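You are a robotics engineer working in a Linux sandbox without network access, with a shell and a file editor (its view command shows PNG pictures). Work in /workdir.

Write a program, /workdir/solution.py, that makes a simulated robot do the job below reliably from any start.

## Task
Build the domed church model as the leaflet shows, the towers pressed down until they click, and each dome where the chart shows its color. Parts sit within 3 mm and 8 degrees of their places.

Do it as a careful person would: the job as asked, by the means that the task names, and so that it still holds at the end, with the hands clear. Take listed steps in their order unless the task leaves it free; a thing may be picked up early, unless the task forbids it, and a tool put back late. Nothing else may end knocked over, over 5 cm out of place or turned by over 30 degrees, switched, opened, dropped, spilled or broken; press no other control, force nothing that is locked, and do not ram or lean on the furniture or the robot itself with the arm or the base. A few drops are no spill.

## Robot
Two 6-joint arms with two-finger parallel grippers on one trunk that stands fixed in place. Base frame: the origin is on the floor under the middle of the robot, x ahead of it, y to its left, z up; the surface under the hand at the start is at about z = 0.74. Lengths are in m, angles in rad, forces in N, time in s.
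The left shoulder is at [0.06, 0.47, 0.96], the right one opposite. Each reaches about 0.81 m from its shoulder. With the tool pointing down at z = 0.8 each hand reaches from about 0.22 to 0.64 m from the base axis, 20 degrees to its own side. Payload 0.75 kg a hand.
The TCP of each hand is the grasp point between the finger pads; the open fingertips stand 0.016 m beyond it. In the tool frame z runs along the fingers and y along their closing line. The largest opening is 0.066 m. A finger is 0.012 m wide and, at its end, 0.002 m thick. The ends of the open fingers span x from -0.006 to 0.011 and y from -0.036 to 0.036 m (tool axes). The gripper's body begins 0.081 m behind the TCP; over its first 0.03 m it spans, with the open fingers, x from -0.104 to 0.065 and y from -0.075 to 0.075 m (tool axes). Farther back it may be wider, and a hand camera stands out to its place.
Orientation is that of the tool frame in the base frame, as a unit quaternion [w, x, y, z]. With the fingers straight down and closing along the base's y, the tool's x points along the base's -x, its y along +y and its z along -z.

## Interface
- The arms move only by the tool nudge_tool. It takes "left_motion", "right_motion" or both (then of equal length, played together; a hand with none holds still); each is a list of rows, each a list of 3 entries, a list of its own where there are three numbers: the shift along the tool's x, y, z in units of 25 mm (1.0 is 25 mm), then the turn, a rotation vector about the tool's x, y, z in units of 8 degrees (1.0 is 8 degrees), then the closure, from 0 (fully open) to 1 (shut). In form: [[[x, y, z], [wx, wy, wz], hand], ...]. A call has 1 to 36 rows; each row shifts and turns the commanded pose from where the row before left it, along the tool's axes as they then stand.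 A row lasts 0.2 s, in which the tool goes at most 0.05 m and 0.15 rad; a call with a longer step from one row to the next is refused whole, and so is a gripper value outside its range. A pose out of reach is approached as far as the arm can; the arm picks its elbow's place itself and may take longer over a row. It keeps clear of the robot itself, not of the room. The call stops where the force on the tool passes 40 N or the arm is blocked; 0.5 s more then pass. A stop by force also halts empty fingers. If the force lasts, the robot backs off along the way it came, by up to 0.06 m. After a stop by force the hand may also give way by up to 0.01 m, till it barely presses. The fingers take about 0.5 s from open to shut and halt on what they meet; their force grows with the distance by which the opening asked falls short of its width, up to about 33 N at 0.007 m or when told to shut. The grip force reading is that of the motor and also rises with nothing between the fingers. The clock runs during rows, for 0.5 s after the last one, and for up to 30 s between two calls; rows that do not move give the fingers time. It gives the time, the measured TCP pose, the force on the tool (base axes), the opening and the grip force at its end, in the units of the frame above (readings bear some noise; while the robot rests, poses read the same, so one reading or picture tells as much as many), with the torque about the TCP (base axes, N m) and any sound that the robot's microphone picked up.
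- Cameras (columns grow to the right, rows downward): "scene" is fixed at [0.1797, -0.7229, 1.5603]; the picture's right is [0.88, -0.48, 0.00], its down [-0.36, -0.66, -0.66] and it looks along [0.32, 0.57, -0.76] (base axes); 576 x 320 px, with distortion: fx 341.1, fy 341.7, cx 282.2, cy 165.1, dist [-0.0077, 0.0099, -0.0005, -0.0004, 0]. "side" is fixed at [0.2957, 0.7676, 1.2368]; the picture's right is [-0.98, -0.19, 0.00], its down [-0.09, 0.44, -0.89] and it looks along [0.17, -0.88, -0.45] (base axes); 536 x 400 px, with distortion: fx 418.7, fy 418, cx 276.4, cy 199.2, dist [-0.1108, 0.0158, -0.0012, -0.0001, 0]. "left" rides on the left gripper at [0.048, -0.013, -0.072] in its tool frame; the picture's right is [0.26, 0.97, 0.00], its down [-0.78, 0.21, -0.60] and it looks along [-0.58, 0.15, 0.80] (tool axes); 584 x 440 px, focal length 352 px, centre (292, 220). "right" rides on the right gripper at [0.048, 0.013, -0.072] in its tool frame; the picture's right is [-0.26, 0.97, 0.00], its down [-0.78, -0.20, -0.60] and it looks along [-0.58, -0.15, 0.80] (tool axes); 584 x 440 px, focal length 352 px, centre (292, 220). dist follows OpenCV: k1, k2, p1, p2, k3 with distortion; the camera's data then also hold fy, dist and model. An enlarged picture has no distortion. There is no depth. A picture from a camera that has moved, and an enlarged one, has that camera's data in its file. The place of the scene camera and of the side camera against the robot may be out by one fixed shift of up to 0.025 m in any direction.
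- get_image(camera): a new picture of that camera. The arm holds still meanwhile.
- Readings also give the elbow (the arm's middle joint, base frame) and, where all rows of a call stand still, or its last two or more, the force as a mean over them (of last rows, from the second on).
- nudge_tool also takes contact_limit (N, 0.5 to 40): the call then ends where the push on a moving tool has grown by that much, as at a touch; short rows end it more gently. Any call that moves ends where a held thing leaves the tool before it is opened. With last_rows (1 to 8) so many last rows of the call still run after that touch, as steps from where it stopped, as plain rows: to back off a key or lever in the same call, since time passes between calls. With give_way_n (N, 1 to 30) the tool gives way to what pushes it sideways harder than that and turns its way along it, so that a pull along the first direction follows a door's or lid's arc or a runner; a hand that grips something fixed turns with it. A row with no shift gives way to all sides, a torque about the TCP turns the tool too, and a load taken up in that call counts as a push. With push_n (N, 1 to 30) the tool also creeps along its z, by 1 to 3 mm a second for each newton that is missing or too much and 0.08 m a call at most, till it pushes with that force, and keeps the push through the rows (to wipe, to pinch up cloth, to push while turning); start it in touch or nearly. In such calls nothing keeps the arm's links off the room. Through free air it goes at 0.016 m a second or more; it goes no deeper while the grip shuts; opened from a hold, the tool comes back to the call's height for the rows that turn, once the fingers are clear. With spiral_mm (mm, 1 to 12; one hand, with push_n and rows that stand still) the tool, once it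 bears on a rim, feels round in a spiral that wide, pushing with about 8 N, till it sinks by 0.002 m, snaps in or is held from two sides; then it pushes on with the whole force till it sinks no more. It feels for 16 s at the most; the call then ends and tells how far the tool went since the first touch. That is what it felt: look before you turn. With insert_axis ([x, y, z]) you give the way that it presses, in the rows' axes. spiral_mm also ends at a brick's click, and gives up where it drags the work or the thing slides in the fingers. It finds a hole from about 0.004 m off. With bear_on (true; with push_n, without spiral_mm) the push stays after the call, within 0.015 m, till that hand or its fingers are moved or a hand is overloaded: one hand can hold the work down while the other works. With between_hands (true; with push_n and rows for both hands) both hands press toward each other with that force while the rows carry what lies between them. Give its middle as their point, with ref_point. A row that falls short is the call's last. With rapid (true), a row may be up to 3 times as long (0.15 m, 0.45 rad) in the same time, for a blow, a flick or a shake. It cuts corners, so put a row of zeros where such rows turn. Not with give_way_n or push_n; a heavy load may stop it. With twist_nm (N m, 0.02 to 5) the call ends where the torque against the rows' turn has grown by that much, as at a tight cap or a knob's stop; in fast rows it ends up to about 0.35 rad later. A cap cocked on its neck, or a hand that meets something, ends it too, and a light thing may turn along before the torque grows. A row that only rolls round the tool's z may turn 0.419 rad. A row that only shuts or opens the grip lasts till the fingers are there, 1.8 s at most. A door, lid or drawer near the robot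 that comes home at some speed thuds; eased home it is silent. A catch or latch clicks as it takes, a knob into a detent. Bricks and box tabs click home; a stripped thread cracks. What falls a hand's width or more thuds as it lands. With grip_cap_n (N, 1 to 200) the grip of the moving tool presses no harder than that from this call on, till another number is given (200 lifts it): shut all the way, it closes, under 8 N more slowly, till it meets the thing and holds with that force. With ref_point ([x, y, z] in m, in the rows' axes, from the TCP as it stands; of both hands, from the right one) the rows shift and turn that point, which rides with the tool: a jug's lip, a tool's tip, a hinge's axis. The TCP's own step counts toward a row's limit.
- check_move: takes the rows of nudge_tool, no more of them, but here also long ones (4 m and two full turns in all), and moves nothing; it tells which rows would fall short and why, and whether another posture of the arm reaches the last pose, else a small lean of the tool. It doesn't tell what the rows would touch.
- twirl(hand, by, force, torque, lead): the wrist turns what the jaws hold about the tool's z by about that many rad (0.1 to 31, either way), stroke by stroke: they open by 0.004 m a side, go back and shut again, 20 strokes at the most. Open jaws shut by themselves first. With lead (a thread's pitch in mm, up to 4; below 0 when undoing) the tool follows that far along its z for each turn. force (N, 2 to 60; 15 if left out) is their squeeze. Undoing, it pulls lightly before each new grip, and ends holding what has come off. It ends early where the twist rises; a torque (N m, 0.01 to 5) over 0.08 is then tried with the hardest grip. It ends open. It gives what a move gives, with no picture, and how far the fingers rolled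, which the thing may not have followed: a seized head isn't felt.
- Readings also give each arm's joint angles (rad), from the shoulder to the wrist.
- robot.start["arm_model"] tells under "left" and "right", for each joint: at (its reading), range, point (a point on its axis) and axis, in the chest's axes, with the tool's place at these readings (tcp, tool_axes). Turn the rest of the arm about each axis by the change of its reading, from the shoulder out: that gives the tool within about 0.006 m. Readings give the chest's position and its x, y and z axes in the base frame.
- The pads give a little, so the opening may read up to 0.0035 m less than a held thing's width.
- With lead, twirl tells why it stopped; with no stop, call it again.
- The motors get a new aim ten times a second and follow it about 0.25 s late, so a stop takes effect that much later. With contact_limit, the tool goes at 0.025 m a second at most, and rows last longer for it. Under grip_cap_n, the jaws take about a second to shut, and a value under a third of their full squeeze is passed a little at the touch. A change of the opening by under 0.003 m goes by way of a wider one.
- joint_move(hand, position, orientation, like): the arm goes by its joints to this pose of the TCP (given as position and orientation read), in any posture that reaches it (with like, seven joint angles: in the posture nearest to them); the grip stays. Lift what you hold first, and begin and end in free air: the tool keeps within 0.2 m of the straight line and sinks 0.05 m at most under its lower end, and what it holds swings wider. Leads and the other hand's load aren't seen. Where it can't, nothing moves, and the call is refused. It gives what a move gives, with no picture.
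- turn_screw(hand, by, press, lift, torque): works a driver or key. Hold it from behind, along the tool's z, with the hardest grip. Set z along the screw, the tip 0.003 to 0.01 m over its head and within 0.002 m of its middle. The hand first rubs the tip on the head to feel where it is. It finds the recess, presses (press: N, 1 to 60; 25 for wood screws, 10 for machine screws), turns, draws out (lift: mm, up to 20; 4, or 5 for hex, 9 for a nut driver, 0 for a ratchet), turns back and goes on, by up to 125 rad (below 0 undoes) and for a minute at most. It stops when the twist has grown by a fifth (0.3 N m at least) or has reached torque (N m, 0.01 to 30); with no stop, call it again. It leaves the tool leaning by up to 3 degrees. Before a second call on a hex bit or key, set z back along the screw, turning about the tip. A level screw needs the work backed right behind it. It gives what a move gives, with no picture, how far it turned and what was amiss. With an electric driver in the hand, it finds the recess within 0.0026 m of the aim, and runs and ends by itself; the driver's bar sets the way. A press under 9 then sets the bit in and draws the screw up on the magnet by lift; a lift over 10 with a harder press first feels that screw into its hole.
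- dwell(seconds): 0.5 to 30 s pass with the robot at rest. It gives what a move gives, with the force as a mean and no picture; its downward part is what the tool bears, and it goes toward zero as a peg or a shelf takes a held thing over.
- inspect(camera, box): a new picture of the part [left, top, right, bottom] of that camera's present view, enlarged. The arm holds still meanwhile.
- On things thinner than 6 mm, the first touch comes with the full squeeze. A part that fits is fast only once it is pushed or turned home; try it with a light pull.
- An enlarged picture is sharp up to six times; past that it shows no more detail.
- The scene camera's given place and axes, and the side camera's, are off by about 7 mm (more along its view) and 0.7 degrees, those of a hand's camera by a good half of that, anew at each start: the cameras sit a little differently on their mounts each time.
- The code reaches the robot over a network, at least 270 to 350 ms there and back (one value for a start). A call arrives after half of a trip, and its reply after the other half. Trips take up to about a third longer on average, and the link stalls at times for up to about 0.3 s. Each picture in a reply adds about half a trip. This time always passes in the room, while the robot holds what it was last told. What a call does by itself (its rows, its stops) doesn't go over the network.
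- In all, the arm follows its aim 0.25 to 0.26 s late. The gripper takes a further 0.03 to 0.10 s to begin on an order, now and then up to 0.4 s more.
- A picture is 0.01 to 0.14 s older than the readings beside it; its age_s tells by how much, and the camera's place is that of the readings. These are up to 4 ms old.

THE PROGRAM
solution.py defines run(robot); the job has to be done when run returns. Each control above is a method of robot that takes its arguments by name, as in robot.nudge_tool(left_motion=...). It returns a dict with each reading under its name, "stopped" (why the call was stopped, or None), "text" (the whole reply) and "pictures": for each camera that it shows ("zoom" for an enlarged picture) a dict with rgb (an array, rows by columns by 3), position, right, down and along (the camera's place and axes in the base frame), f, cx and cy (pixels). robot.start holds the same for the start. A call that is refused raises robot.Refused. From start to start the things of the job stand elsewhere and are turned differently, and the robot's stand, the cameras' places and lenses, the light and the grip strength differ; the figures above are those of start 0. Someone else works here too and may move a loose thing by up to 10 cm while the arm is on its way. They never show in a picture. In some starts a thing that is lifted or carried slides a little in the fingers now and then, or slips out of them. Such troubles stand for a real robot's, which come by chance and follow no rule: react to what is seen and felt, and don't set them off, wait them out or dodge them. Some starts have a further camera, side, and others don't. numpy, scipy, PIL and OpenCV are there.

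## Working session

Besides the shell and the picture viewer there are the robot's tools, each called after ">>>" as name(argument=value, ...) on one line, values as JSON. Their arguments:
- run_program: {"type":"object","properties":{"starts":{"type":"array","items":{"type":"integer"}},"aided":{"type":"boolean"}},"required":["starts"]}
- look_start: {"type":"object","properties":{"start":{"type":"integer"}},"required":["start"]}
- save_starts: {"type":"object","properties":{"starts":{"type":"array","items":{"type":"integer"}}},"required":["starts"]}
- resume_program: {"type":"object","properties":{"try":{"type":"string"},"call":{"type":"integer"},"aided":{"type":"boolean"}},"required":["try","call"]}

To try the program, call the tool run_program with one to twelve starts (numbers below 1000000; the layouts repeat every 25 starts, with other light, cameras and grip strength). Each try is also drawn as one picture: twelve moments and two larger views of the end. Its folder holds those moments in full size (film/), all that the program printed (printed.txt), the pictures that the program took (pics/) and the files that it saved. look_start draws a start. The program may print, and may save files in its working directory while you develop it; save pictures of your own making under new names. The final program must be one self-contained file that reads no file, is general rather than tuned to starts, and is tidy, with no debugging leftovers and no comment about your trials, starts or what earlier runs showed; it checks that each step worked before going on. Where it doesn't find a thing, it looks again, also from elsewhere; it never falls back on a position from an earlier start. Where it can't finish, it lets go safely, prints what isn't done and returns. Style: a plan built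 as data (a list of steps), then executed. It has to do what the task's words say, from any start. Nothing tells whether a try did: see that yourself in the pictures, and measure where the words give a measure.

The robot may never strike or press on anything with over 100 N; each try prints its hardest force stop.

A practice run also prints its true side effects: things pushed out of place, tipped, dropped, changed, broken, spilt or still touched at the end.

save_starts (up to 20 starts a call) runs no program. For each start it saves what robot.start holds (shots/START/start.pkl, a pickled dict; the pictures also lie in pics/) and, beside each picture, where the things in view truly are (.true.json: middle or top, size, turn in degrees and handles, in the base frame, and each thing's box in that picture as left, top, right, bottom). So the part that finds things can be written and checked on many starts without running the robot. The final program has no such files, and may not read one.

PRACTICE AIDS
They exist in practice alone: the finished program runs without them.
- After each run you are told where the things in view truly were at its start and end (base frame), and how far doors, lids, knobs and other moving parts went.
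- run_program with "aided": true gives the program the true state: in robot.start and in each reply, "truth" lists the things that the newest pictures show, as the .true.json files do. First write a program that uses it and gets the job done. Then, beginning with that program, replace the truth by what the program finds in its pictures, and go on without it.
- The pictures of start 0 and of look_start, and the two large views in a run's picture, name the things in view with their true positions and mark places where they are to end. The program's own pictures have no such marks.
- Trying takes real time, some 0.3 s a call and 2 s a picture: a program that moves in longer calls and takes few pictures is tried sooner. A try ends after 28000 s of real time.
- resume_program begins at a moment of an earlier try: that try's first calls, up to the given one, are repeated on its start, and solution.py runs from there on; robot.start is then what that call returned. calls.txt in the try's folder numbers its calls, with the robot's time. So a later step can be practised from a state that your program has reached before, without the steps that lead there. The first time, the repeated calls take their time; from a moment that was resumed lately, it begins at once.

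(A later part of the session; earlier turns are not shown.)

```bash
cd /workdir; cat src/00_head.py; cat dev/t_a6.py dev/t_syn.py dev/trace.py
```

```text
"""Builds the domed church model with two arms, guided by the hand cameras.

The parts are found and measured by drawing their known shapes into the camera's
view and moving the drawing until its edges lie on those of the picture.
"""
import copy
import functools
import itertools
import re
from collections import Counter, namedtuple

import cv2
import numpy as np
from scipy.linalg import block_diag
from scipy.ndimage import maximum_filter1d, minimum_filter1d
from scipy.optimize import linear_sum_assignment
from scipy.spatial import ConvexHull
from scipy.spatial.transform import Rotation

cv2.setNumThreads(1)

MM = 0.001
DEG = np.pi / 180
UP = np.array([0.0, 0.0, 1.0])
TABLE_Z = 0.74
TABLE_RGB = np.array([180.0, 165.0, 140.0])

# Colours, relative to the table's
CREAM, DARK, BLACK = np.array([[1.27, 1.31, 1.35], [0.26, 0.26, 0.28], [0.2, 0.2, 0.22]])
RED, GREEN, GREY = np.array([[1.0, 0.4, 0.36], [0.43, 0.72, 0.68], [0.82, 0.88, 1.0]])
ORANGE, GOLD = np.array([[1.2, 0.68, 0.38], [1.0, 0.8, 0.3]])


# ---------------------------------------------------------------------------
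# Poses (4 x 4 matrices)
# ---------------------------------------------------------------------------

def rot(vector):
    return cv2.Rodrigues(np.array(vector, float))[0]


def rot_vector(matrix):
    return Rotation.from_matrix(matrix[:3, :3]).as_rotvec()


def pose(position=(0, 0, 0), rotation=None):
    result = np.eye(4)
    result[:3, 3] = position
    if rotation is not None:
        result[:3, :3] = rotation
    return result


def upright(position, yaw=0.0):
    return pose(position, rot(UP * yaw))


def inverse(frame):
    return pose(-frame[:3, :3].T @ frame[:3, 3], frame[:3, :3].T)


def carry(frame, points):
    return np.asarray(points) @ frame[:3, :3].T + frame[:3, 3]


def shifted(frame, offset):
    return pose(frame[:3, 3] + offset, frame[:3, :3])


def nudged(frame, twist):
    """The frame shifted by twist[:3] and turned about its origin by twist[3:]."""
    return pose(frame[:3, 3] + twist[:3], rot(twist[3:]) @ frame[:3, :3])


def twist_between(start, end):
    return np.r_[end[:3, 3] - start[:3, 3], rot_vector(end[:3, :3] @ start[:3, :3].T)]


def far_apart(first, second, distance, angle):
    return (np.linalg.norm(twist_between(first, second).reshape(2, 3), axis=1) > (distance, angle)).any()


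def yaw_of(frame):
    return np.arctan2(frame[1, 0], frame[0, 0])


def tilt_of(frame):
    return np.arccos(np.clip(frame[2, 2], -1, 1))


def wrap(angle, period=2 * np.pi):
    return (angle + period / 2) % period - period / 2


def unit(vector):
    return vector / max(np.linalg.norm(vector), 1e-12)


def spread(shift, turn):
    """Covariance of a twist from the standard deviations of its shift and turn."""
    return np.diag(np.r_[np.broadcast_to(shift, 3), np.broadcast_to(turn, 3)] ** 2.0)


__name__='x'; exec(open('/workdir/dev/t_a3.py').read())
def load_scene(a):
    s,cd=pickle.load(open('/tmp/sc_%s.pkl'%a.replace(':','_'),'rb')); c=Calibration.__new__(Calibration); c.__dict__=cd
    return scene_from({'scene':s}),c
def lean_roll(T): return '%.0f/%.0f'%(np.arccos(np.clip(-T[2,2],-1,1))/DEG*(1 if T[2,0]<0 else -1),np.arcsin(T[2,1])/DEG)
def sim(sc,c,tag,verbose=False,hook=None):
    P=Planner(c); txt=[]; t=time.process_time(); k=0; worst=0; ok=True
    sc=functools.reduce(Scene.with_part,sc.loose,sc._replace(loose=()))
    for name in sc.missing(): sc=sc.with_part(Part(name,upright(next(free_spots(sc)))))
    try:
        while todo:=sc.todo():
            t1=time.process_time(); m=P.next_move(sc,todo); worst=max(worst,time.process_time()-t1); k+=1
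            if k>45: raise Trouble('LOOP')
            if hook and (new:=hook(sc,m,k)): sc=new; continue
            h=m.hold; step=isinstance(m.goal,Step)
            a=m.part.frame@h.take; b=(sc.site(m.goal) if step else m.goal)@h.put; s2=sc.without(m.part); K=KINDS[m.part.kind]
            S=hand_spheres(h.hand,grip_opening(h.grip)); g=[P.gaps(s2,h.hand,c.joints_for(h.hand,T[None]),S)[0]/MM for T in (a,b)]
            va=P.vantage(s2,h.hand,a,standoff(m.part,h.grip),S); P.route(sc,h.hand,lookout(h.hand,*LOOKOUTS[-1]),va,S)
            SL=np.vstack([hand_spheres(h.hand,h.grip.width*MM),part_spheres(K,inverse(h.take))]); vb=P.vantage(s2,h.hand,b,.052,SL); P.route(s2,h.hand,c.within_reach(h.hand,shifted(a,UP*.03)),vb,SL)
            if h.cost>3.5 or h.grip is K.tip or min(g)<6 or abs(a[2,1])>.05 or verbose and (not step or is_lying(m.part.frame)): txt.append('%s%s%s%s%s %s %s gaps %.0f,%.0f c%.1f'%(m.part.kind[:5],'(built)'*(len(s2.built)<len(sc.built)),'(lying)'*int(is_lying(m.part.frame)),'' if step else '>L' if is_lying(m.goal) else '>T',' TIP'*(h.grip is K.tip),h.hand[0],lean_roll(a),*g,h.cost))
            sc=s2.with_steps([m.goal]) if step else s2.with_part(Part(m.part.kind,m.goal))
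    except Trouble as e: txt.append('TROUBLE '+str(e)); ok=False
    print(tag,'moves',k,'%.0fs (worst %.0f)'%(time.process_time()-t,worst),'; '.join(txt),flush=True)
    return ok,sc
if sys.argv[0].endswith('t_a6.py'):
  for a in sys.argv[1:]:
    if a.startswith('s'): sim(*load_scene(a[1:]),a,True)
    else:
        run,n=a.split(':'); sc,c,L=state(run,int(n)); sim(sc,c,a)
import sys; args=sys.argv[1:]; sys.argv=['x']
exec(open('/workdir/dev/t_a6.py').read())
BASES=[]
for p in sorted(glob.glob('/workdir/runs/0[34]*_start*/log.pkl')):
    run=p.split('/')[-2]
    if int(run[:3])>=36: BASES.append(run)
seen={}
for r in BASES: seen[int(r.split('start')[1])%25]=r
def first_scene(run):
    f=f'/tmp/first_{run}.pkl'
    if not os.path.exists(f):
        L,c=load_run(run); e=next(e for e in L if e['calls'] and e['calls'][0][0]=='part'); s=list(e['scene'])
        if len(s[2])<20: s[2]=s[2]+[e['calls'][0][1]]
        pickle.dump((s,c.__dict__),open(f,'wb'))
    s,cd=pickle.load(open(f,'rb')); c=Calibration.__new__(Calibration); c.__dict__=cd; return scene_from({'scene':s}),c
def free(sc,part,xy,gap):
    r=KINDS[part.kind].radius*MM; p=np.r_[xy,TABLE_Z]
    if over_base(sc.base,p,r+gap) or xy[0]<sc.table_edge+0.05 or xy[1]<-0.52: return False
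    if xy[0]>sc.easel_foot[int((xy[1]-MAP_YS[0])/CELL)]-r-gap or xy[0]>0.665: return False
    if any(np.linalg.norm(xy-o[:2])<0.03+r+gap for o in sc.clutter): return False
    return all(np.linalg.norm(xy-o.frame[:2,3])>r+KINDS[o.kind].radius*MM+gap for o in sc.loose if o is not part)
def make(seed):
    rng=np.random.default_rng(seed); run=list(seen.values())[seed%len(seen)]; sc,c=first_scene(run)
    kinds=list(rng.permutation([p.kind for p in sc.loose]))
    sc=sc._replace(loose=tuple(Part(str(k),upright(p.frame[:3,3],rng.uniform(0,7))) for k,p in zip(kinds,sc.loose)))
    sc=sc._replace(base=sc.base@upright(np.zeros(3),rng.integers(2)*np.pi+rng.normal()*DEG))
    at=int(rng.integers(1,21)); note=[]
    def hook(sc,m,k):
        if k!=at or not any(p is m.part for p in sc.loose): return None
        for _ in range(100):
            a=rng.uniform(0,7); xy=m.part.frame[:2,3]+rng.uniform(0.04,0.1)*np.array([np.cos(a),np.sin(a)])
            if free(sc,m.part,xy,0.01):
                print('   moved',m.part.kind,(m.part.frame[:2,3]/MM).round(),(xy/MM).round(),'at',k)
                return sc.without(m.part).with_part(Part(m.part.kind,upright(np.r_[xy,TABLE_Z],rng.uniform(0,7))))
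    return run,sc,c,hook
if args:
  print(len(seen),'layouts')
  for seed in range(int(args[0]),int(args[1])):
    run,sc,c,hook=make(seed); ok,end=sim(sc,c,f'{seed} {run}',hook=hook)
    if not ok: pickle.dump(((end.base,[STEPS.index(s) for s in end.built],[tuple(p) for p in end.loose],*end[3:]),c.__dict__),open(f'/tmp/sc_syn_{seed}.pkl','wb'))


# ---- tracing (development only)
import pickle,time,traceback,resource
np.set_printoptions(precision=1,suppress=True,linewidth=220)
_L=[]; _S={'n':-1,'b':None,'fits':[],'un':[]}
def _plain(sc): return sc and (sc.base,[STEPS.index(s) for s in sc.built],[tuple(p) for p in sc.loose],sc.clutter,sc.table_edge,sc.easel_foot)
def _say(*a): print('%4.0f'%max(x.reply['t'] for x in _S['b'].arms.values()),*a,flush=True)
def _tw(a,b):
    e=twist_between(a,b); return '(%.1f %.1f %.1f|%.1f %.1f %.1f)'%(*e[:3]/MM,*e[3:]/DEG)
def _wrap(cls,name,after=None,before=None):
    f=getattr(cls,name)
    def g(self,*a,**k):
        m=before(self,*a,**k) if before else None
        r=f(self,*a,**k)
        if after: after(self,m,r,*a,**k)
        return r
    setattr(cls,name,g)
def _view(self,m,v,P):
    b=_S['b']; _S['n']+=1
    _L.append(dict(n=_S['n'],hand=self.hand,jpg=cv2.imencode('.jpg',P['rgb'],[cv2.IMWRITE_JPEG_QUALITY,93,cv2.IMWRITE_JPEG_SAMPLING_FACTOR,0x111111])[1],lens=(P['f'],P['cx'],P['cy']),white=np.median(P['rgb'].reshape(-1,3)[::50]/np.maximum(v.colour.reshape(-1,3)[::50],1e-3),0),frame=v.frame,joints=v.joints,opening=self.opening(),
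        mount=self.calibration.mount[self.hand],scene=_plain(b.scene),load=b.load and tuple(b.load),calls=[],t=self.reply['t']))
_wrap(Arm,'view_of',_view)
def _look(self):
    r=self.robot.get_image(camera=self.hand); v=self.view_of(r['pictures'][self.hand]); _L[-1]['truth']=r.get('truth'); return v
Arm.look=_look
_wrap(View,'fit',lambda s,m,r,*a,**k:_S['fits'].append(r) or _S['fits'].__delitem__(slice(0,-9)))
_un=unlikeness
def unlikeness(*a,**k):
    r=_un(*a,**k); _S['un']=_S['un'][-5:]+[r]; return r
_it=is_there
def is_there(views,name,frame,others):
    _S['un']=[]; r=_it(views,name,frame,others); np.median(_S['un'] or 1)>0.45 and _S.setdefault('there',[]).append('%s%s:%.2f/%d'%('' if r else 'GONE ',name[:4],np.median(_S['un'] or 0),len(_S['un']))); return r
_wrap(Builder,'__init__',before=lambda s,*a:_S.update(b=s))
def _sp(s,m,r,part,*a):
    _say('  #%d part'%_S['n'],_tw(part.frame,r.frame),'s%.2f u%.2f'%(max(f.score for f in _S['fits'][-(3 if KINDS[part.kind].sided and not is_lying(part.frame) else 1):]),_S['un'][-1])); _L[-1]['calls'].append(('part',tuple(part),r.frame))
_wrap(Builder,'see_part',_sp)
def _sl(s,m,r,view):
    a,b=m.frame,s.load.frame; g=UP*s.grip.height*MM
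    _say('  #%d load'%_S['n'],(carry(b,g)-carry(a,g))/MM,'tilt',np.cross(a[:3,2],b[:3,2])/DEG,'s%.2f w%.1f h%.0f'%(max(f.score for f in _S["fits"]),s.arm.opening()/MM,s.grip.height)); _L[-1]['calls'].append(('load',tuple(m),s.load.frame))
_wrap(Builder,'see_load',_sl,lambda s,v:_S['fits'].clear() or s.load)
def _ss(s,m,r,view,step,site,doubt,least):
    _S['site']=r; _say('  #%d site'%_S['n'],_tw(site,r),'s%.2f n%d'%(_S['fits'][-1].score,_S['fits'][-1].seen)); _L[-1]['calls'].append(('site',STEPS.index(step),site,doubt,r))
_wrap(Builder,'see_site',_ss)
_F=lambda s:'F%s %s'%(np.round(s.reply[s.hand+'_ft_force']).astype(int),s.reply.get('heard') or '')
def _off(s):
    b=_S['b']; st=_S.get('site'); 
    if st is None or not b.load: return ''
    e=(s.tool()@b.load.frame)[:3,3]-st[:3,3]; az=azimuth(s.hand,st[:3,3]); e=rot(-UP*az)@e/MM
    return 'foot r%.1f t%.1f z%.1f'%tuple(e)
def _db(s,point,goal,beyond): _S['hop']=(point,goal,[]); _L[-1]['goal']=goal; _pl(s,0,0)
def _da(s,m,r,*a):
    l=np.array(_S['hop'][2]); _S['hop']=None; i=np.argmax(l[:,2]<1.5) if (l[:,2]<1.5).any() else -1
    _say('    descend n%d land r%.1f t%.1f | end r%.1f t%.1f z%.1f | free %.1f F%.1f'%(len(l),*l[i,:2],*l[-1,:3],l[l[:,2]>3,3].max(initial=-9),l[-1,3]),*s.heard[-2:]); _S.setdefault('stairs',[]).append((_S['n'],l))
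_wrap(Arm,'descend',_da,_db)
def _pl(s,m,r,*a,**k):
    if _S.get('hop'): p,g,l=_S['hop']; l.append([*rot(-UP*azimuth(s.hand,g))@(carry(s.tool(),p)-g)/MM,s.reply[s.hand+'_ft_force'][2]])
    h=s.reply.get('heard')
    if a: _S.setdefault('plays',[]).append((s.reply['t'],s.hand,s.aim[:3].astype('f4'),read_tool(s.reply,s.hand)[:3].astype('f4'),s.lead.astype('f4'),np.float32(s.reply[s.hand+'_ft_force']),len(a[0]),bool(_S['b'].load),s.reply['text'][:s.reply['text'].find('t:')][:300]))
    if h and h!='snap' and a: _say('    HEARD',h)
_wrap(Arm,'play',_pl)
def _cm(s,m,r,step,*a):
    r or _say('  NOT SITTING')
    f=_S['fits'][-1]; o=inverse(_S['site'])@_L[-1]['frame']@f.frame; _say('  #%d mounted s%.2f u%.2f'%(_S['n'],f.score,_S['un'][-1]),o[:3,3]/MM,'tilt %.1f'%(tilt_of(o)/DEG))
_wrap(Builder,'sits_well',_cm)
_wrap(Arm,'press',lambda s,m,r,f:_say('    press',f,_off(s),_F(s)),lambda s,f:s.tool())
_wrap(Builder,'pick',None,lambda s,p,h:_S.update(site=None) or _say('PICK',p.kind,'LYING'*int(is_lying(p.frame)),(p.frame[:2,3]/MM).round(),h.hand,'TIP'*(h.grip is KINDS[p.kind].tip),'lean %s (%s) cost %.1f'%(_lr(p.frame@h.take),_lr(h.take),h.cost)))
def _lr(T): return '%.0f/%.0f'%(np.arccos(np.clip(-T[2,2],-1,1))/DEG*(1 if T[2,0]<0 else -1),np.arcsin(T[2,1])/DEG)
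_wrap(Builder,'check_grip',None,lambda s:s.attempt is not None and _S.get('site') is None and _say('    w%.1f'%(s.arm.opening()/MM)))
_wrap(Arm,'take_aim_from_reading',None,lambda s:hasattr(s,'aim') and _say('    RE-AIM',_tw(read_tool(s.reply,s.hand),s.aim)))
_wrap(Builder,'mount',None,lambda s,h,st:_say('MOUNT',st.kind,(s.scene.site(st)[:3,3]/MM).round()))
_wrap(Builder,'set_down',None,lambda s,h,F:_say('SET DOWN',(F[:2,3]/MM).round(),'LYING'*int(is_lying(F))))
_wrap(Builder,'take_stock',lambda s,m,r:_say('STOCK #%d base'%_S['n'],(s.scene.base[:2,3]/MM).round(),'%.0f'%(yaw_of(s.scene.base)/DEG),len(s.scene.built),'built',len(s.scene.loose),'loose',[(p.kind,(carry(p.frame,UP*KINDS[p.kind].height/2*MM)/MM).round().tolist(),round(np.arctan2(*p.frame[1::-1,2])/DEG)) for p in s.scene.loose if is_lying(p.frame)],'missing',s.scene.missing(),len(s.scene.clutter),'clutter',*_S.pop('there',[])) or _dump())
_T=Trouble.__init__
def _ti(s,*a): _T(s,*a); _S['hop']=None; _S['b'] and _say('TROUBLE',str(a[0])[:90],'#%d'%_S['n'],'scores',[round(float(f.score),2) for f in _S['fits'][-3:]],'u',np.round(_S['un'][-1:],2).tolist(),'tool',(_S['b'].arm.tool()[:3,3]/MM).round(),'w%.1f'%(_S['b'].arm.opening()/MM))
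Trouble.__init__=_ti
def _dump(): pickle.dump((_L,_S['b'].calibration.__dict__|{'sightings':[]},_S.get('stairs'),_plain(_S['b'].scene),_S.get('plays')),open('log.pkl','wb'))
_run=run
def run(robot):
    import sys; out=sys.stdout; sys.stdout=open('trace.txt','w'); t0=time.time()
    try: _run(robot)
    except Exception: traceback.print_exc(file=sys.stdout); raise
    finally:
        sys.stdout.close(); sys.stdout=out; b=_S['b']; _dump()
        T=open('trace.txt').read().split('\n')
        print('built',b.scene and len(b.scene.built),'pics',len(_L),'real %.0fs cpu %.0fs mem %d'%(time.time()-t0,time.process_time(),resource.getrusage(0).ru_maxrss/1e3),*[l[:75] for l in T if 'TROUBLE' in l][:6],T[-2][:100],sep='; ')
```

```bash
cd /workdir; cat src/20_shapes.py src/60_survey.py
```

```text
# ---------------------------------------------------------------------------
# The kit (sizes in mm; colours relative to the table's)
# ---------------------------------------------------------------------------

DECK_MIDDLE, DECK_TOP, PLAZA_TOP, PEG_PITCH = np.array([17.5, 8.5]), 34.0, 14.0, 70.0
TREE_SPOT = np.array([-104.5, -91.5])


def base_solids():
    """The base; its steps face -y."""
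    x, y = DECK_MIDDLE

    def across(points):
        off = points[:, :2] - DECK_MIDDLE
        return wrap(np.where(np.abs(off[:, 0]) > np.abs(off[:, 1]), off[:, 1], off[:, 0]) + 7.92, 15.83)

    solids = [box((-127.5, 127.5), (-116.5, 116.5), (0, PLAZA_TOP), GREY),
              box((x - 94.6, x + 94.6), (y - 94.6, y + 94.6), (PLAZA_TOP, 31.1),
                  wall(RED * 0.7, CREAM * 0.7, 2.9, 1.2, [(18, 28)], across=across)),
              box((x - 97, x + 97), (y - 97, y + 97), (31.1, DECK_TOP), GREEN),
              peg(3.25, PLAZA_TOP, PLAZA_TOP + 12, TREE_SPOT)]
    for step in range(4):
        solids.append(box((x - 26, x + 26), (y - 121.6 + 6.75 * step, y - 94.6),
                          (PLAZA_TOP, PLAZA_TOP + 4.3 * (step + 1)), CREAM * 0.95))
    for spot in itertools.product((-1, 0, 1), repeat=2):
        radius = (8.75, 6.25, 4.25)[np.abs(spot).sum()]
        solids.append(peg(radius, DECK_TOP, DECK_TOP + 12, DECK_MIDDLE + PEG_PITCH * np.array(spot)))
    return solids


def tower_solids(apothem, eaves, roof, peg_radius, paint, trim):
    solids = [octagon([(0, apothem), (eaves - 2.5, apothem)], paint),
              octagon([(eaves - 2.5, apothem + 0.8), (eaves, apothem + 0.8)], trim),
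              octagon([(eaves, apothem), (roof, apothem * 0.73)], GREEN),
              peg(peg_radius, roof, roof + 9)]
    gable = np.array([(apothem - np.sin(t) - depth, 0.37 * apothem * np.cos(t), eaves + 6.2 * np.sin(t))
                      for t in np.linspace(0, np.pi, 5) for depth in (0, 2)])
    return solids + [Block(gable @ rot(UP * side * np.pi / 4).T, trim) for side in range(8)]


def dome_solids(radius, height, drum, colour):
    shares = np.array([(0, 0.67), (0.08, 0.84), (0.18, 0.96), (0.3, 1), (0.42, 0.96), (0.54, 0.8),
                       (0.66, 0.56), (0.8, 0.28), (1, 0.04)])
    bulb = shares * (height - 23, radius) + (13.3, 0)
    finial = np.array([(-10, 0.9), (-8.7, 2.1), (-7.5, 2.45), (-6.3, 2.1), (-5, 1.1), (0, 0.5)])
    windows = wall(CREAM * 0.85, RED * 0.8, 0.145 * drum, 0.9, [(3.8, 10.2)], [(1.8, 2.8)])
    return [Turned([(0, drum), (13.3, drum)], windows), Turned(bulb, np.array(colour)),
            Turned(finial + (height, 0), GOLD)]


def spire_solids():
    def tent(points):
        rib = np.abs(across_flat(points)) > np.hypot(*points[:, :2].T) * np.sin(np.pi / 8) - 0.55
        return np.where(rib[:, None], CREAM * 0.95, RED * 0.9)

    return [octagon([(0, 14.3), (15.4, 14.3)], wall(CREAM * 0.9, RED, 2.6, 1.1, [(3.1, 10.5)], [(0.6, 1.7)])),
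            octagon([(15.4, 14.3), (55.5, 7.2)], tent), octagon([(55.5, 7.9), (57.5, 7.9)], CREAM),
            peg(3.25, 57.5, 67)]


def tree_solids():
    crown = [(9, 8), (12, 13.5), (16, 15.6), (21, 16.5), (27, 16.3), (33, 14.4), (38, 11), (42, 6.5), (44, 2)]
    return [Turned([(0, 11.6), (3, 11.6), (4, 6.3), (9, 6.3)], np.array([0.36, 0.29, 0.27])),
            Turned(crown, np.array([0.33, 0.52, 0.42]))]


def finger_solids(opening):
    """Both fingers in the tool's axes."""
    tip = [(x, y, 17.5) for x in (-2.1, 8.0) for y in (0.26, 1.9)]
    root = [(x, y, -60) for x in (-29.6, 23.7) for y in (7.9, 35.8)]
    corners = np.array(tip + root) + (0, opening / 2 / MM, 0)
    return [Block(corners * (1, side, 1), BLACK) for side in (-1, 1)]


# Where the pads meet a part: at which height and width, how far out along the fingers,
# and by how much the height may be missed
Grip = namedtuple("Grip", "height width depth play")


class Kind(namedtuple("Kind", "solids outline seat body tip tilts")):
    """A kind of part.

    outline: cylinders (top, radius) that hold it; seat: the height at which the next part rests;
    body, tip: the usual grip, and one for places that the hand cannot get down to;
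    tilts: how far its axis may be from upright when it has fallen over (degrees).
    """

    radius = property(lambda self: self.outline[0][1])
    height = property(lambda self: self.outline[-1][0])
    sided = property(lambda self: self.seat is not None)

    @property
    def plain(self):
        """The solids without the marks that depend on how a round part is turned."""
        solids = [copy.copy(solid) for solid in self.solids]
        for solid in solids:
            if callable(solid.paint) and not self.sided:
                solid.paint = CREAM * 0.6
        return solids


def tower(apothem, eaves, roof, peg_radius, paint, trim, grip_height):
    outline = [(roof - 2, (apothem + 0.8) * 1.08), (roof, apothem * 0.85), (roof + 9, peg_radius)]
    return Kind(tower_solids(apothem, eaves, roof, peg_radius, paint, trim), outline, roof,
                Grip(grip_height, 2 * apothem, 14, 2.7), Grip(roof + 8, 2 * peg_radius, 14, 1.5), [89])


def dome(radius, height, drum, colour, grip_height):
    outline = np.array([(0.52, 1), (0.62, 0.86), (0.72, 0.6), (1, 0.28)]) * (height, radius)
    return Kind(dome_solids(radius, height, drum, colour), outline, None,
                Grip(grip_height, 2 * radius, 10, 2.7), Grip(height - 7.5, 4.9, 13, 1.5), [77, 118])


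SHORT_WALL = wall(CREAM * 0.95, RED, 2.2, 1.3, [(8, 27)], [(2.7, 4)])
TALL_WALL = wall(RED, CREAM * 0.95, 2.7, 1.4, [(9, 24), (35.5, 50.5)], [(3, 4.6), (31, 32.6)])
CENTRAL_WALL = wall(ORANGE, CREAM * 0.95, 3.1, 1.6, [(8, 20), (31, 43), (54, 66)],
                    [(2.8, 4.8), (25.2, 27.2), (47.6, 49.6)])
SMALL_DOMES = {"pink": (1.25, 0.85, 1.05), "purple": (0.7, 0.5, 0.95),
               "teal": (0.35, 0.85, 0.92), "yellow": (1.3, 1.1, 0.4)}
LARGE_DOMES = {"orange": (1.0, 0.68, 0.36), "blue": (0.5, 0.65, 1.1),
               "green": (0.6, 0.82, 0.4), "red": (1.1, 0.6, 0.58)}

BASE = base_solids()
KINDS = {
    "short tower": tower(14.3, 38, 46, 3.4, SHORT_WALL, RED, 26),
    "tall tower": tower(17.1, 58.5, 67.5, 4.9, TALL_WALL, CREAM * 0.95, 44),
    "central tower": tower(20.3, 76, 85, 6.6, CENTRAL_WALL, CREAM * 0.95, 62),
    "tent spire": Kind(spire_solids(), [(25, 15.5), (40, 13.5), (57.5, 10.5), (67, 3.5)], 57.5,
                       Grip(10, 28.6, 14, 1.8), Grip(66, 6.5, 14, 1.5), [98, 90]),
    "tree": Kind(tree_solids(), [(35, 16.5), (44, 13)], None, Grip(26, 32, 13, 2), None, [80]),
    "gold dome": dome(11.4, 46, 7.4, GOLD, 20),
    **{f"{name} dome": dome(14.3, 52, 9.5, colour, 22) for name, colour in SMALL_DOMES.items()},
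    **{f"{name} dome": dome(18.1, 60, 12, colour, 24) for name, colour in LARGE_DOMES.items()},
}


# ---------------------------------------------------------------------------
# Finding the base, and calibrating the arms on it
# ---------------------------------------------------------------------------

CELL = 0.004
MAP_XS, MAP_YS = np.arange(0.1, 1.0, CELL), np.arange(-0.85, 0.75, CELL)
ALONE = np.eye(4)
TINTS = np.array([[1, -1, 0], [0, -1, 1], [0.05, 0.1, 0.05]], np.float32)


def map_points(z):
    x, y = np.meshgrid(MAP_XS, MAP_YS, indexing="ij")
    return np.stack([x, y, np.full_like(x, z)], -1)


def fit_in_room(view, group, frame, covariance, others=(), **options):
    """View.fit for a pose, its covariance and the other things given in the room's axes."""
    camera = inverse(view.frame)
    axes = turned_axes(camera[:3, :3])
    return view.fit(group, camera @ frame, axes @ covariance @ axes.T, view.in_axes(others), **options)


def find_jaws(views, covariance):
    """The fingers' pose in the camera's axes; they alone stay put from view to view."""
    steady = np.percentile([view.colour for view in views], 80, axis=0).astype(np.float32)
    solids, frame = views[0].foreground[0]
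    covariance = lever(frame[:3, 3]) @ covariance @ lever(frame[:3, 3]).T
    return View(steady, views[0].lens, views[0].frame).fit(
        [(solids, ALONE)], frame, covariance, levels=(8, 8, 4, 2, 1, 1))


def find_deck(view):
    """How well, and where, the base's green deck shows in the view, up to quarter turns."""
    colour, seen = view.sample(view.colour, map_points(TABLE_Z + DECK_TOP * MM)[25:190, 80:330])
    red, green, blue = np.moveaxis(colour, -1, 0)
    deck = (red < 0.74 * green) & (blue < 1.15 * green) & (blue > 0.75 * green)
    votes = np.float32(seen * (2 * deck - 1))
    offsets = np.stack(np.meshgrid(*[np.arange(-42, 43) * CELL] * 2, indexing="ij"), -1)
    best = 0, None
    for yaw in np.arange(0, 90, 5) * DEG:
        size = np.abs(offsets @ rot(UP * yaw)[:2, :2]).max(-1)
        inside, around = size < 0.094, (size > 0.1) & (size < 0.12)
        match = cv2.filter2D(votes, -1, (inside / inside.sum() - around / around.sum()) / 2,
                             borderType=cv2.BORDER_CONSTANT)
        i, j = np.unravel_index(match.argmax(), match.shape)
        if match[i, j] > best[0]:
            best = match[i, j], upright([MAP_XS[25 + i], MAP_YS[80 + j], TABLE_Z], yaw)
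    return best


def base_under(deck, yaw):
    return upright(deck[:3, 3], yaw) @ pose(np.r_[-DECK_MIDDLE * MM, 0])


def bare_table(view):
    """1 where the picture shows the empty table, also in shadow."""
    red, green, blue = np.moveaxis(cv2.GaussianBlur(view.colour, (0, 0), 1.0) + 0.01, -1, 0)
    bare = (np.abs(red / green - 1) < 0.06) & (np.abs(blue / green - 0.985) < 0.065) & (green > 0.5)
    return np.float32(cv2.morphologyEx(np.uint8(bare), cv2.MORPH_OPEN, np.ones((3, 3))))


def occupancy(views, heights):
    """The share of the views that see something other than the table through each cell."""
    shares = []
    for z in heights:
        points = map_points(TABLE_Z + z)
        samples = [view.sample(view.bare, points) for view in views]
        shares.append(sum((1 - bare) * seen for bare, seen in samples)
                      / (sum(seen * 1.0 for _, seen in samples) + 0.3))
    return np.float32(np.mean(shares, 0))


def over_base(base, points, margin):
    return (np.abs(carry(inverse(base), points)[..., :2]) < np.array([127.5, 116.5]) * MM + margin).all(-1)


def small_things(views, base, margin=0.012):
    """The spots on the table, this far from the base and in reach, that bear something of a part's size."""
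    filled = occupancy(views, (0.014, 0.022, 0.03))
    bulk = cv2.morphologyEx(filled, cv2.MORPH_OPEN, np.ones((15, 15)))
    bumps = cv2.GaussianBlur(filled - bulk, (0, 0), 2.2)
    points = map_points(TABLE_Z)
    peaks = ((bumps == cv2.dilate(bumps, np.ones((11, 11)))) & (bumps > 0.25)
             & (cv2.GaussianBlur(filled, (0, 0), 1) > 0.62)
             & ~over_base(base, points, margin) & (np.abs(points[..., :2] - (0.5, 0)) < (0.28, 0.7)).all(-1))
    return [spot for spot in points[peaks] if min(np.linalg.norm(spot - SHOULDER[hand]) for hand in HANDS) < 0.81]


def oddness(view, things):
    """From 0 to 1 for each pixel: how far its tint is from that of the things drawn there."""
    drawn, near = view.expect(things).colour, np.ones((3, 3))
    seen = cv2.resize(view.colour, drawn.shape[1::-1], interpolation=cv2.INTER_AREA)
    seen, drawn = (np.log(cv2.GaussianBlur(colour, (0, 0), 1.3) + 0.05) @ TINTS.T for colour in (seen, drawn))
    beyond = np.maximum(seen - cv2.dilate(drawn, near), cv2.erode(drawn, near) - seen).clip(0)
    return cv2.resize(np.minimum(np.linalg.norm(beyond, axis=2) / 0.25, 1), tuple(view.lens.size))


def things_on_base(views, base, things, tops):
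    """The spots on the base, or on these free tops of towers, that bear something besides the known things."""
    points = map_points(TABLE_Z + PLAZA_TOP * MM)
    on_deck = (np.abs(carry(inverse(base), points)[..., :2] / MM - DECK_MIDDLE) < 97).all(-1)
    points[on_deck, 2] = TABLE_Z + DECK_TOP * MM
    for top in tops:
        points[np.linalg.norm((points - top)[..., :2], axis=-1) < 0.016, 2] = top[2]
    samples = [view.sample(oddness(view, things), points + UP * 0.015, 0) for view in views]
    odd = sum(odd * seen for odd, seen in samples) / (sum(seen for _, seen in samples) + 1)
    odd = cv2.GaussianBlur(np.float32(odd), (0, 0), 1.5)
    return list(points[(odd == cv2.dilate(odd, np.ones((11, 11)))) & (odd > 0.45) & over_base(base, points, 0.004)])


def in_sight(view, spot, height):
    return view.sample(view.bare, spot + np.array([[[0, 0, 0], [0, 0, height]]]), -0.03)[1].all()


def unlikeness(view, kind, frame, others=(), play=2):
    """How much of the kind's look the picture fails to show within `play` pixels of this pose.

    It is 0 for a perfect match, and about 1 where the picture shows only the other things.
    """
    part, others = view.in_axes([(kind.solids, frame)]), view.in_axes(others)
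    factor = 2 if part[0][1][2, 3] > 0.2 else 4
    sketch = view.sketch(factor, part, others, 4 + play)
    if sketch is None:
        return 1.0
    lens, low, drawing = sketch
    seen = view.level(factor)[1][low[1]:low[1] + lens.size[1], low[0]:low[0] + lens.size[0]]
    drawn, inner = features(drawing.colour, 1.2), np.s_[play:-play, play:-play]
    empty = features(draw(lens, others, view.frame[2, :3]).colour, 1.2) if others else CHANNELS.sum(1)
    near = cv2.dilate(np.uint8(drawing.owner == 0), np.ones((5, 5))) * (drawing.owner <= len(others))
    mask = near[inner][..., None] * np.float32([0.6, 1, 1])
    misfit = cv2.matchTemplate(cv2.GaussianBlur(seen, (0, 0), 0.9), drawn[inner], cv2.TM_SQDIFF, mask=mask)
    return (misfit.min() + 0.01) / ((((drawn - empty)[inner] * mask) ** 2).sum() + 0.01)


def table_limits(views, base):
    """The x of the table's near edge and, for each y of the map, the x at which an easel begins."""
    points, filled = map_points(TABLE_Z), occupancy(views, (0.002,)) > 0.55
    edge = MAP_XS[(filled[:, np.abs(MAP_YS) < 0.35].mean(1) > 0.5) & (MAP_XS < 0.3)].max(initial=0.22)
    filled = np.uint8(filled & ~over_base(base, points, 0.008))
    bulky = cv2.morphologyEx(filled, cv2.MORPH_OPEN, np.ones((16, 16))) > 0
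    next_table = maximum_filter1d(filled[(MAP_XS > 0.33) & (MAP_XS < 0.6)].mean(0) > 0.85, 13)
    foot = np.where(bulky & ~next_table & (points[..., 0] > 0.6), points[..., 0], 1.0).min(0)
    return edge, maximum_filter1d(minimum_filter1d(foot, 27), 21)


def find_base(views):
    """Fits of the base, as (view, fit) pairs, in the views that show its deck."""
    decks = sorted(((*find_deck(view), view) for view in views), key=lambda deck: -deck[0])
    decks = [(deck, view) for match, deck, view in decks if match > 0.55]
    turns = []
    for quarter in range(4):
        fits = []
        for deck, view in decks:
            yaw = yaw_of(decks[0][0]) + quarter * np.pi / 2
            guess = base_under(deck, yaw + wrap(yaw_of(deck) - yaw, np.pi / 2))
            fits.append((view, fit_in_room(view, [(BASE, ALONE)], guess, spread(15 * MM, 3 * DEG),
                                           levels=(4, 4, 2, 1))))
        turns.append(fits)
    best = max(turns, key=lambda fits: sum(fit.score for _, fit in fits))
    return [(view, fit) for view, fit in best if fit.score > 0.35]


def on_table(frame, level=TABLE_Z):
    return upright(np.r_[frame[:2, 3], level], yaw_of(frame))


def is_standing(frame):
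    return tilt_of(frame) < 10 * DEG


def is_lying(frame):
    return tilt_of(frame) > 45 * DEG


def lying_at(kind, spot, heading, tilt=None):
    """The pose of a part that lies or leans, with its bulk over the spot and its top towards the heading."""
    tilt = tilt or kind.tilts[0] * DEG
    rotation = rot(UP * heading) @ rot([0, tilt, 0])
    rise = max(kind.body.width / 2 - np.cos(tilt) * kind.body.height, 0.32 * kind.body.width * np.sin(tilt))
    return pose(spot + (UP * rise - rotation[:, 2] * (1, 1, 0) * 0.45 * kind.height) * MM, rotation)


def fit_part(view, kind, frame, others=(), doubt=5 * MM):
    """Fits a part that stands or lies near this pose."""
    levels = (4, 2, 1) if (inverse(view.frame) @ frame)[2, 3] < 0.22 else (2, 2, 1)
    pivot, tilt = lever(-frame[:3, 2] * kind.body.height * MM), (0.6 if is_standing(frame) else 5) * DEG
    covariance = pivot @ spread([doubt, doubt, 1.3 * MM], [tilt, tilt, 10 * DEG]) @ pivot.T
    turns = (0, 15, -15) if kind.sided and not is_lying(frame) else (0,)
    return max((fit_in_room(view, [(kind.solids, ALONE)], frame @ upright(np.zeros(3), turn * DEG),
                            covariance, others, levels=levels) for turn in turns), key=lambda fit: fit.score)


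def fit_load(view, kind, tool, held, pads, others):
    """Fits a part that is pinched between the pads near this pose; both are in the tool's axes."""
    play = 0.8 * DEG if kind.sided else 2.5 * DEG
    pivot, spin = lever(held[:3, 3] - pads), np.r_[0, 0, 0, held[:3, 2]]
    covariance = (pivot @ spread([2.5 * MM, 0.6 * MM, 2.5 * MM], [play, 4 * DEG, play]) @ pivot.T
                  + np.outer(spin, spin) * (0 if kind.sided else 15 * DEG) ** 2)
    axes = turned_axes(tool[:3, :3])
    return fit_in_room(view, [(kind.solids, ALONE)], tool @ held, axes @ covariance @ axes.T, others,
                       levels=(8, 4, 2, 1))


def nearest_views(views, spot, count=5):
    views = [view for view in views if in_sight(view, spot, 0.06)]
    return sorted(views, key=lambda view: np.linalg.norm(view.frame[:3, 3] - spot))[:count]


def is_there(views, name, frame, others):
    """Whether the views show the part at this pose; so too if none of them could."""
    looks = [unlikeness(view, KINDS[name], frame, others) for view in nearest_views(views, frame[:3, 3])]
    return np.median(looks or 0) < 0.75


def least_unlikeness(views, name, spot, known):
    """How badly the part explains the thing at the spot.

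    Once other things are known the work has begun, and the part may have fallen over.
    """
    kind, views = KINDS[name], nearest_views(views, spot)

    def rated(frame, views):
        return np.median([unlikeness(view, kind, frame, known, 4 if known else 2) for view in views] or 1)

    lying = [lying_at(kind, spot, heading * DEG) for heading in range(0, 360, 20) if known]
    lying.sort(key=lambda frame: rated(frame, views[:2]))
    return min(rated(frame, views) for frame in [pose(spot)] + lying[:3])


def find_parts(views, spots, names, known=(), clutter=()):
    """Gives each of the named parts the spot that looks most like it; also the spots left over."""
    looks = {name: [least_unlikeness(views, name, spot, known) for spot in spots] for name in set(names)}
    costs = np.full((len(names), len(spots) + len(names)), 0.5)
    for column, spot in enumerate(spots):
        cost = np.array([looks[name][column] for name in names])
        if spot[2] > TABLE_Z:  # what is new on the base can only be a lost part
            cost = np.minimum(cost, 0.4 + 0.05 * cost.clip(0, 1.5))
        elif any(np.linalg.norm(spot - other) < 0.02 for other in clutter):
            cost *= 2
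        costs[:, column] = cost
    columns = linear_sum_assignment(np.log(costs))[1]
    return ([(name, spots[column]) for name, column in zip(names, columns) if column < len(spots)],
            [spot for column, spot in enumerate(spots) if column not in columns])


def measure_part(views, name, frame, level=TABLE_Z, known=()):
    """The pose of a part that rests on this level and is near the given pose, and its (view, fit) pairs."""
    kind = KINDS[name]
    fits = [(view, fit_part(view, kind, frame, known)) for view in views]
    fits = [(view, fit) for view, fit in fits if fit.score > 0.25]
    if not fits:
        return frame, []
    frames, weights = np.array([view.frame @ fit.frame for view, fit in fits]), [fit.score ** 2 for _, fit in fits]
    if is_lying(frame):
        middle = np.median([carry(frame, UP * 0.45 * kind.height * MM) for frame in frames], 0)
        heading = np.arctan2(*(weights @ frames[:, :3, 2])[1::-1])
        return lying_at(kind, np.r_[middle[:2], level], heading, tilt_of(frame)), fits
    if not is_standing(frame):
        return frames[np.argmax(weights)], fits
    yaw = np.angle(weights @ np.exp(8j * np.array([yaw_of(frame) for frame in frames]))) / 8
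    return on_table(upright(np.median(frames[:, :3, 3], 0), yaw), level), fits


def standing_pose(views, name, spot):
    return measure_part(nearest_views(views, spot), name, pose(spot))


def likeliest_pose(views, name, spot, known, refuted):
    """The pose, standing, leaning or lying, in which the edges of the part at this spot fit the views best.

    A pose counts for less if it is like one at which the hand has looked for a part in vain.
    """
    kind, near = KINDS[name], nearest_views(views, spot)
    axis = np.outer([0, kind.height * MM], UP)

    def rated(guess):
        frame = measure_part(near, name, guess, spot[2], known)[0]
        doubts = sum(np.abs(carry(frame, axis) - carry(other, axis)).max() < 0.012 for other in refuted)
        odds = (1.15 if is_standing(guess) else 1 if is_lying(guess) else 0.85) * 0.6 ** doubts
        return odds * sum(fit_part(view, kind, frame, known, 1.5 * MM).score for view in near), frame

    guesses = [pose(spot + (x, y, 0)) for x, y in itertools.product((0, -0.012, 0.012), repeat=2)]
    guesses += [lying_at(kind, spot, heading * DEG, tilt * DEG)
                for tilt in (*kind.tilts, 22) for heading in range(0, 360, 30)]
    return max(map(rated, guesses), key=lambda rating: rating[0])[1]
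```

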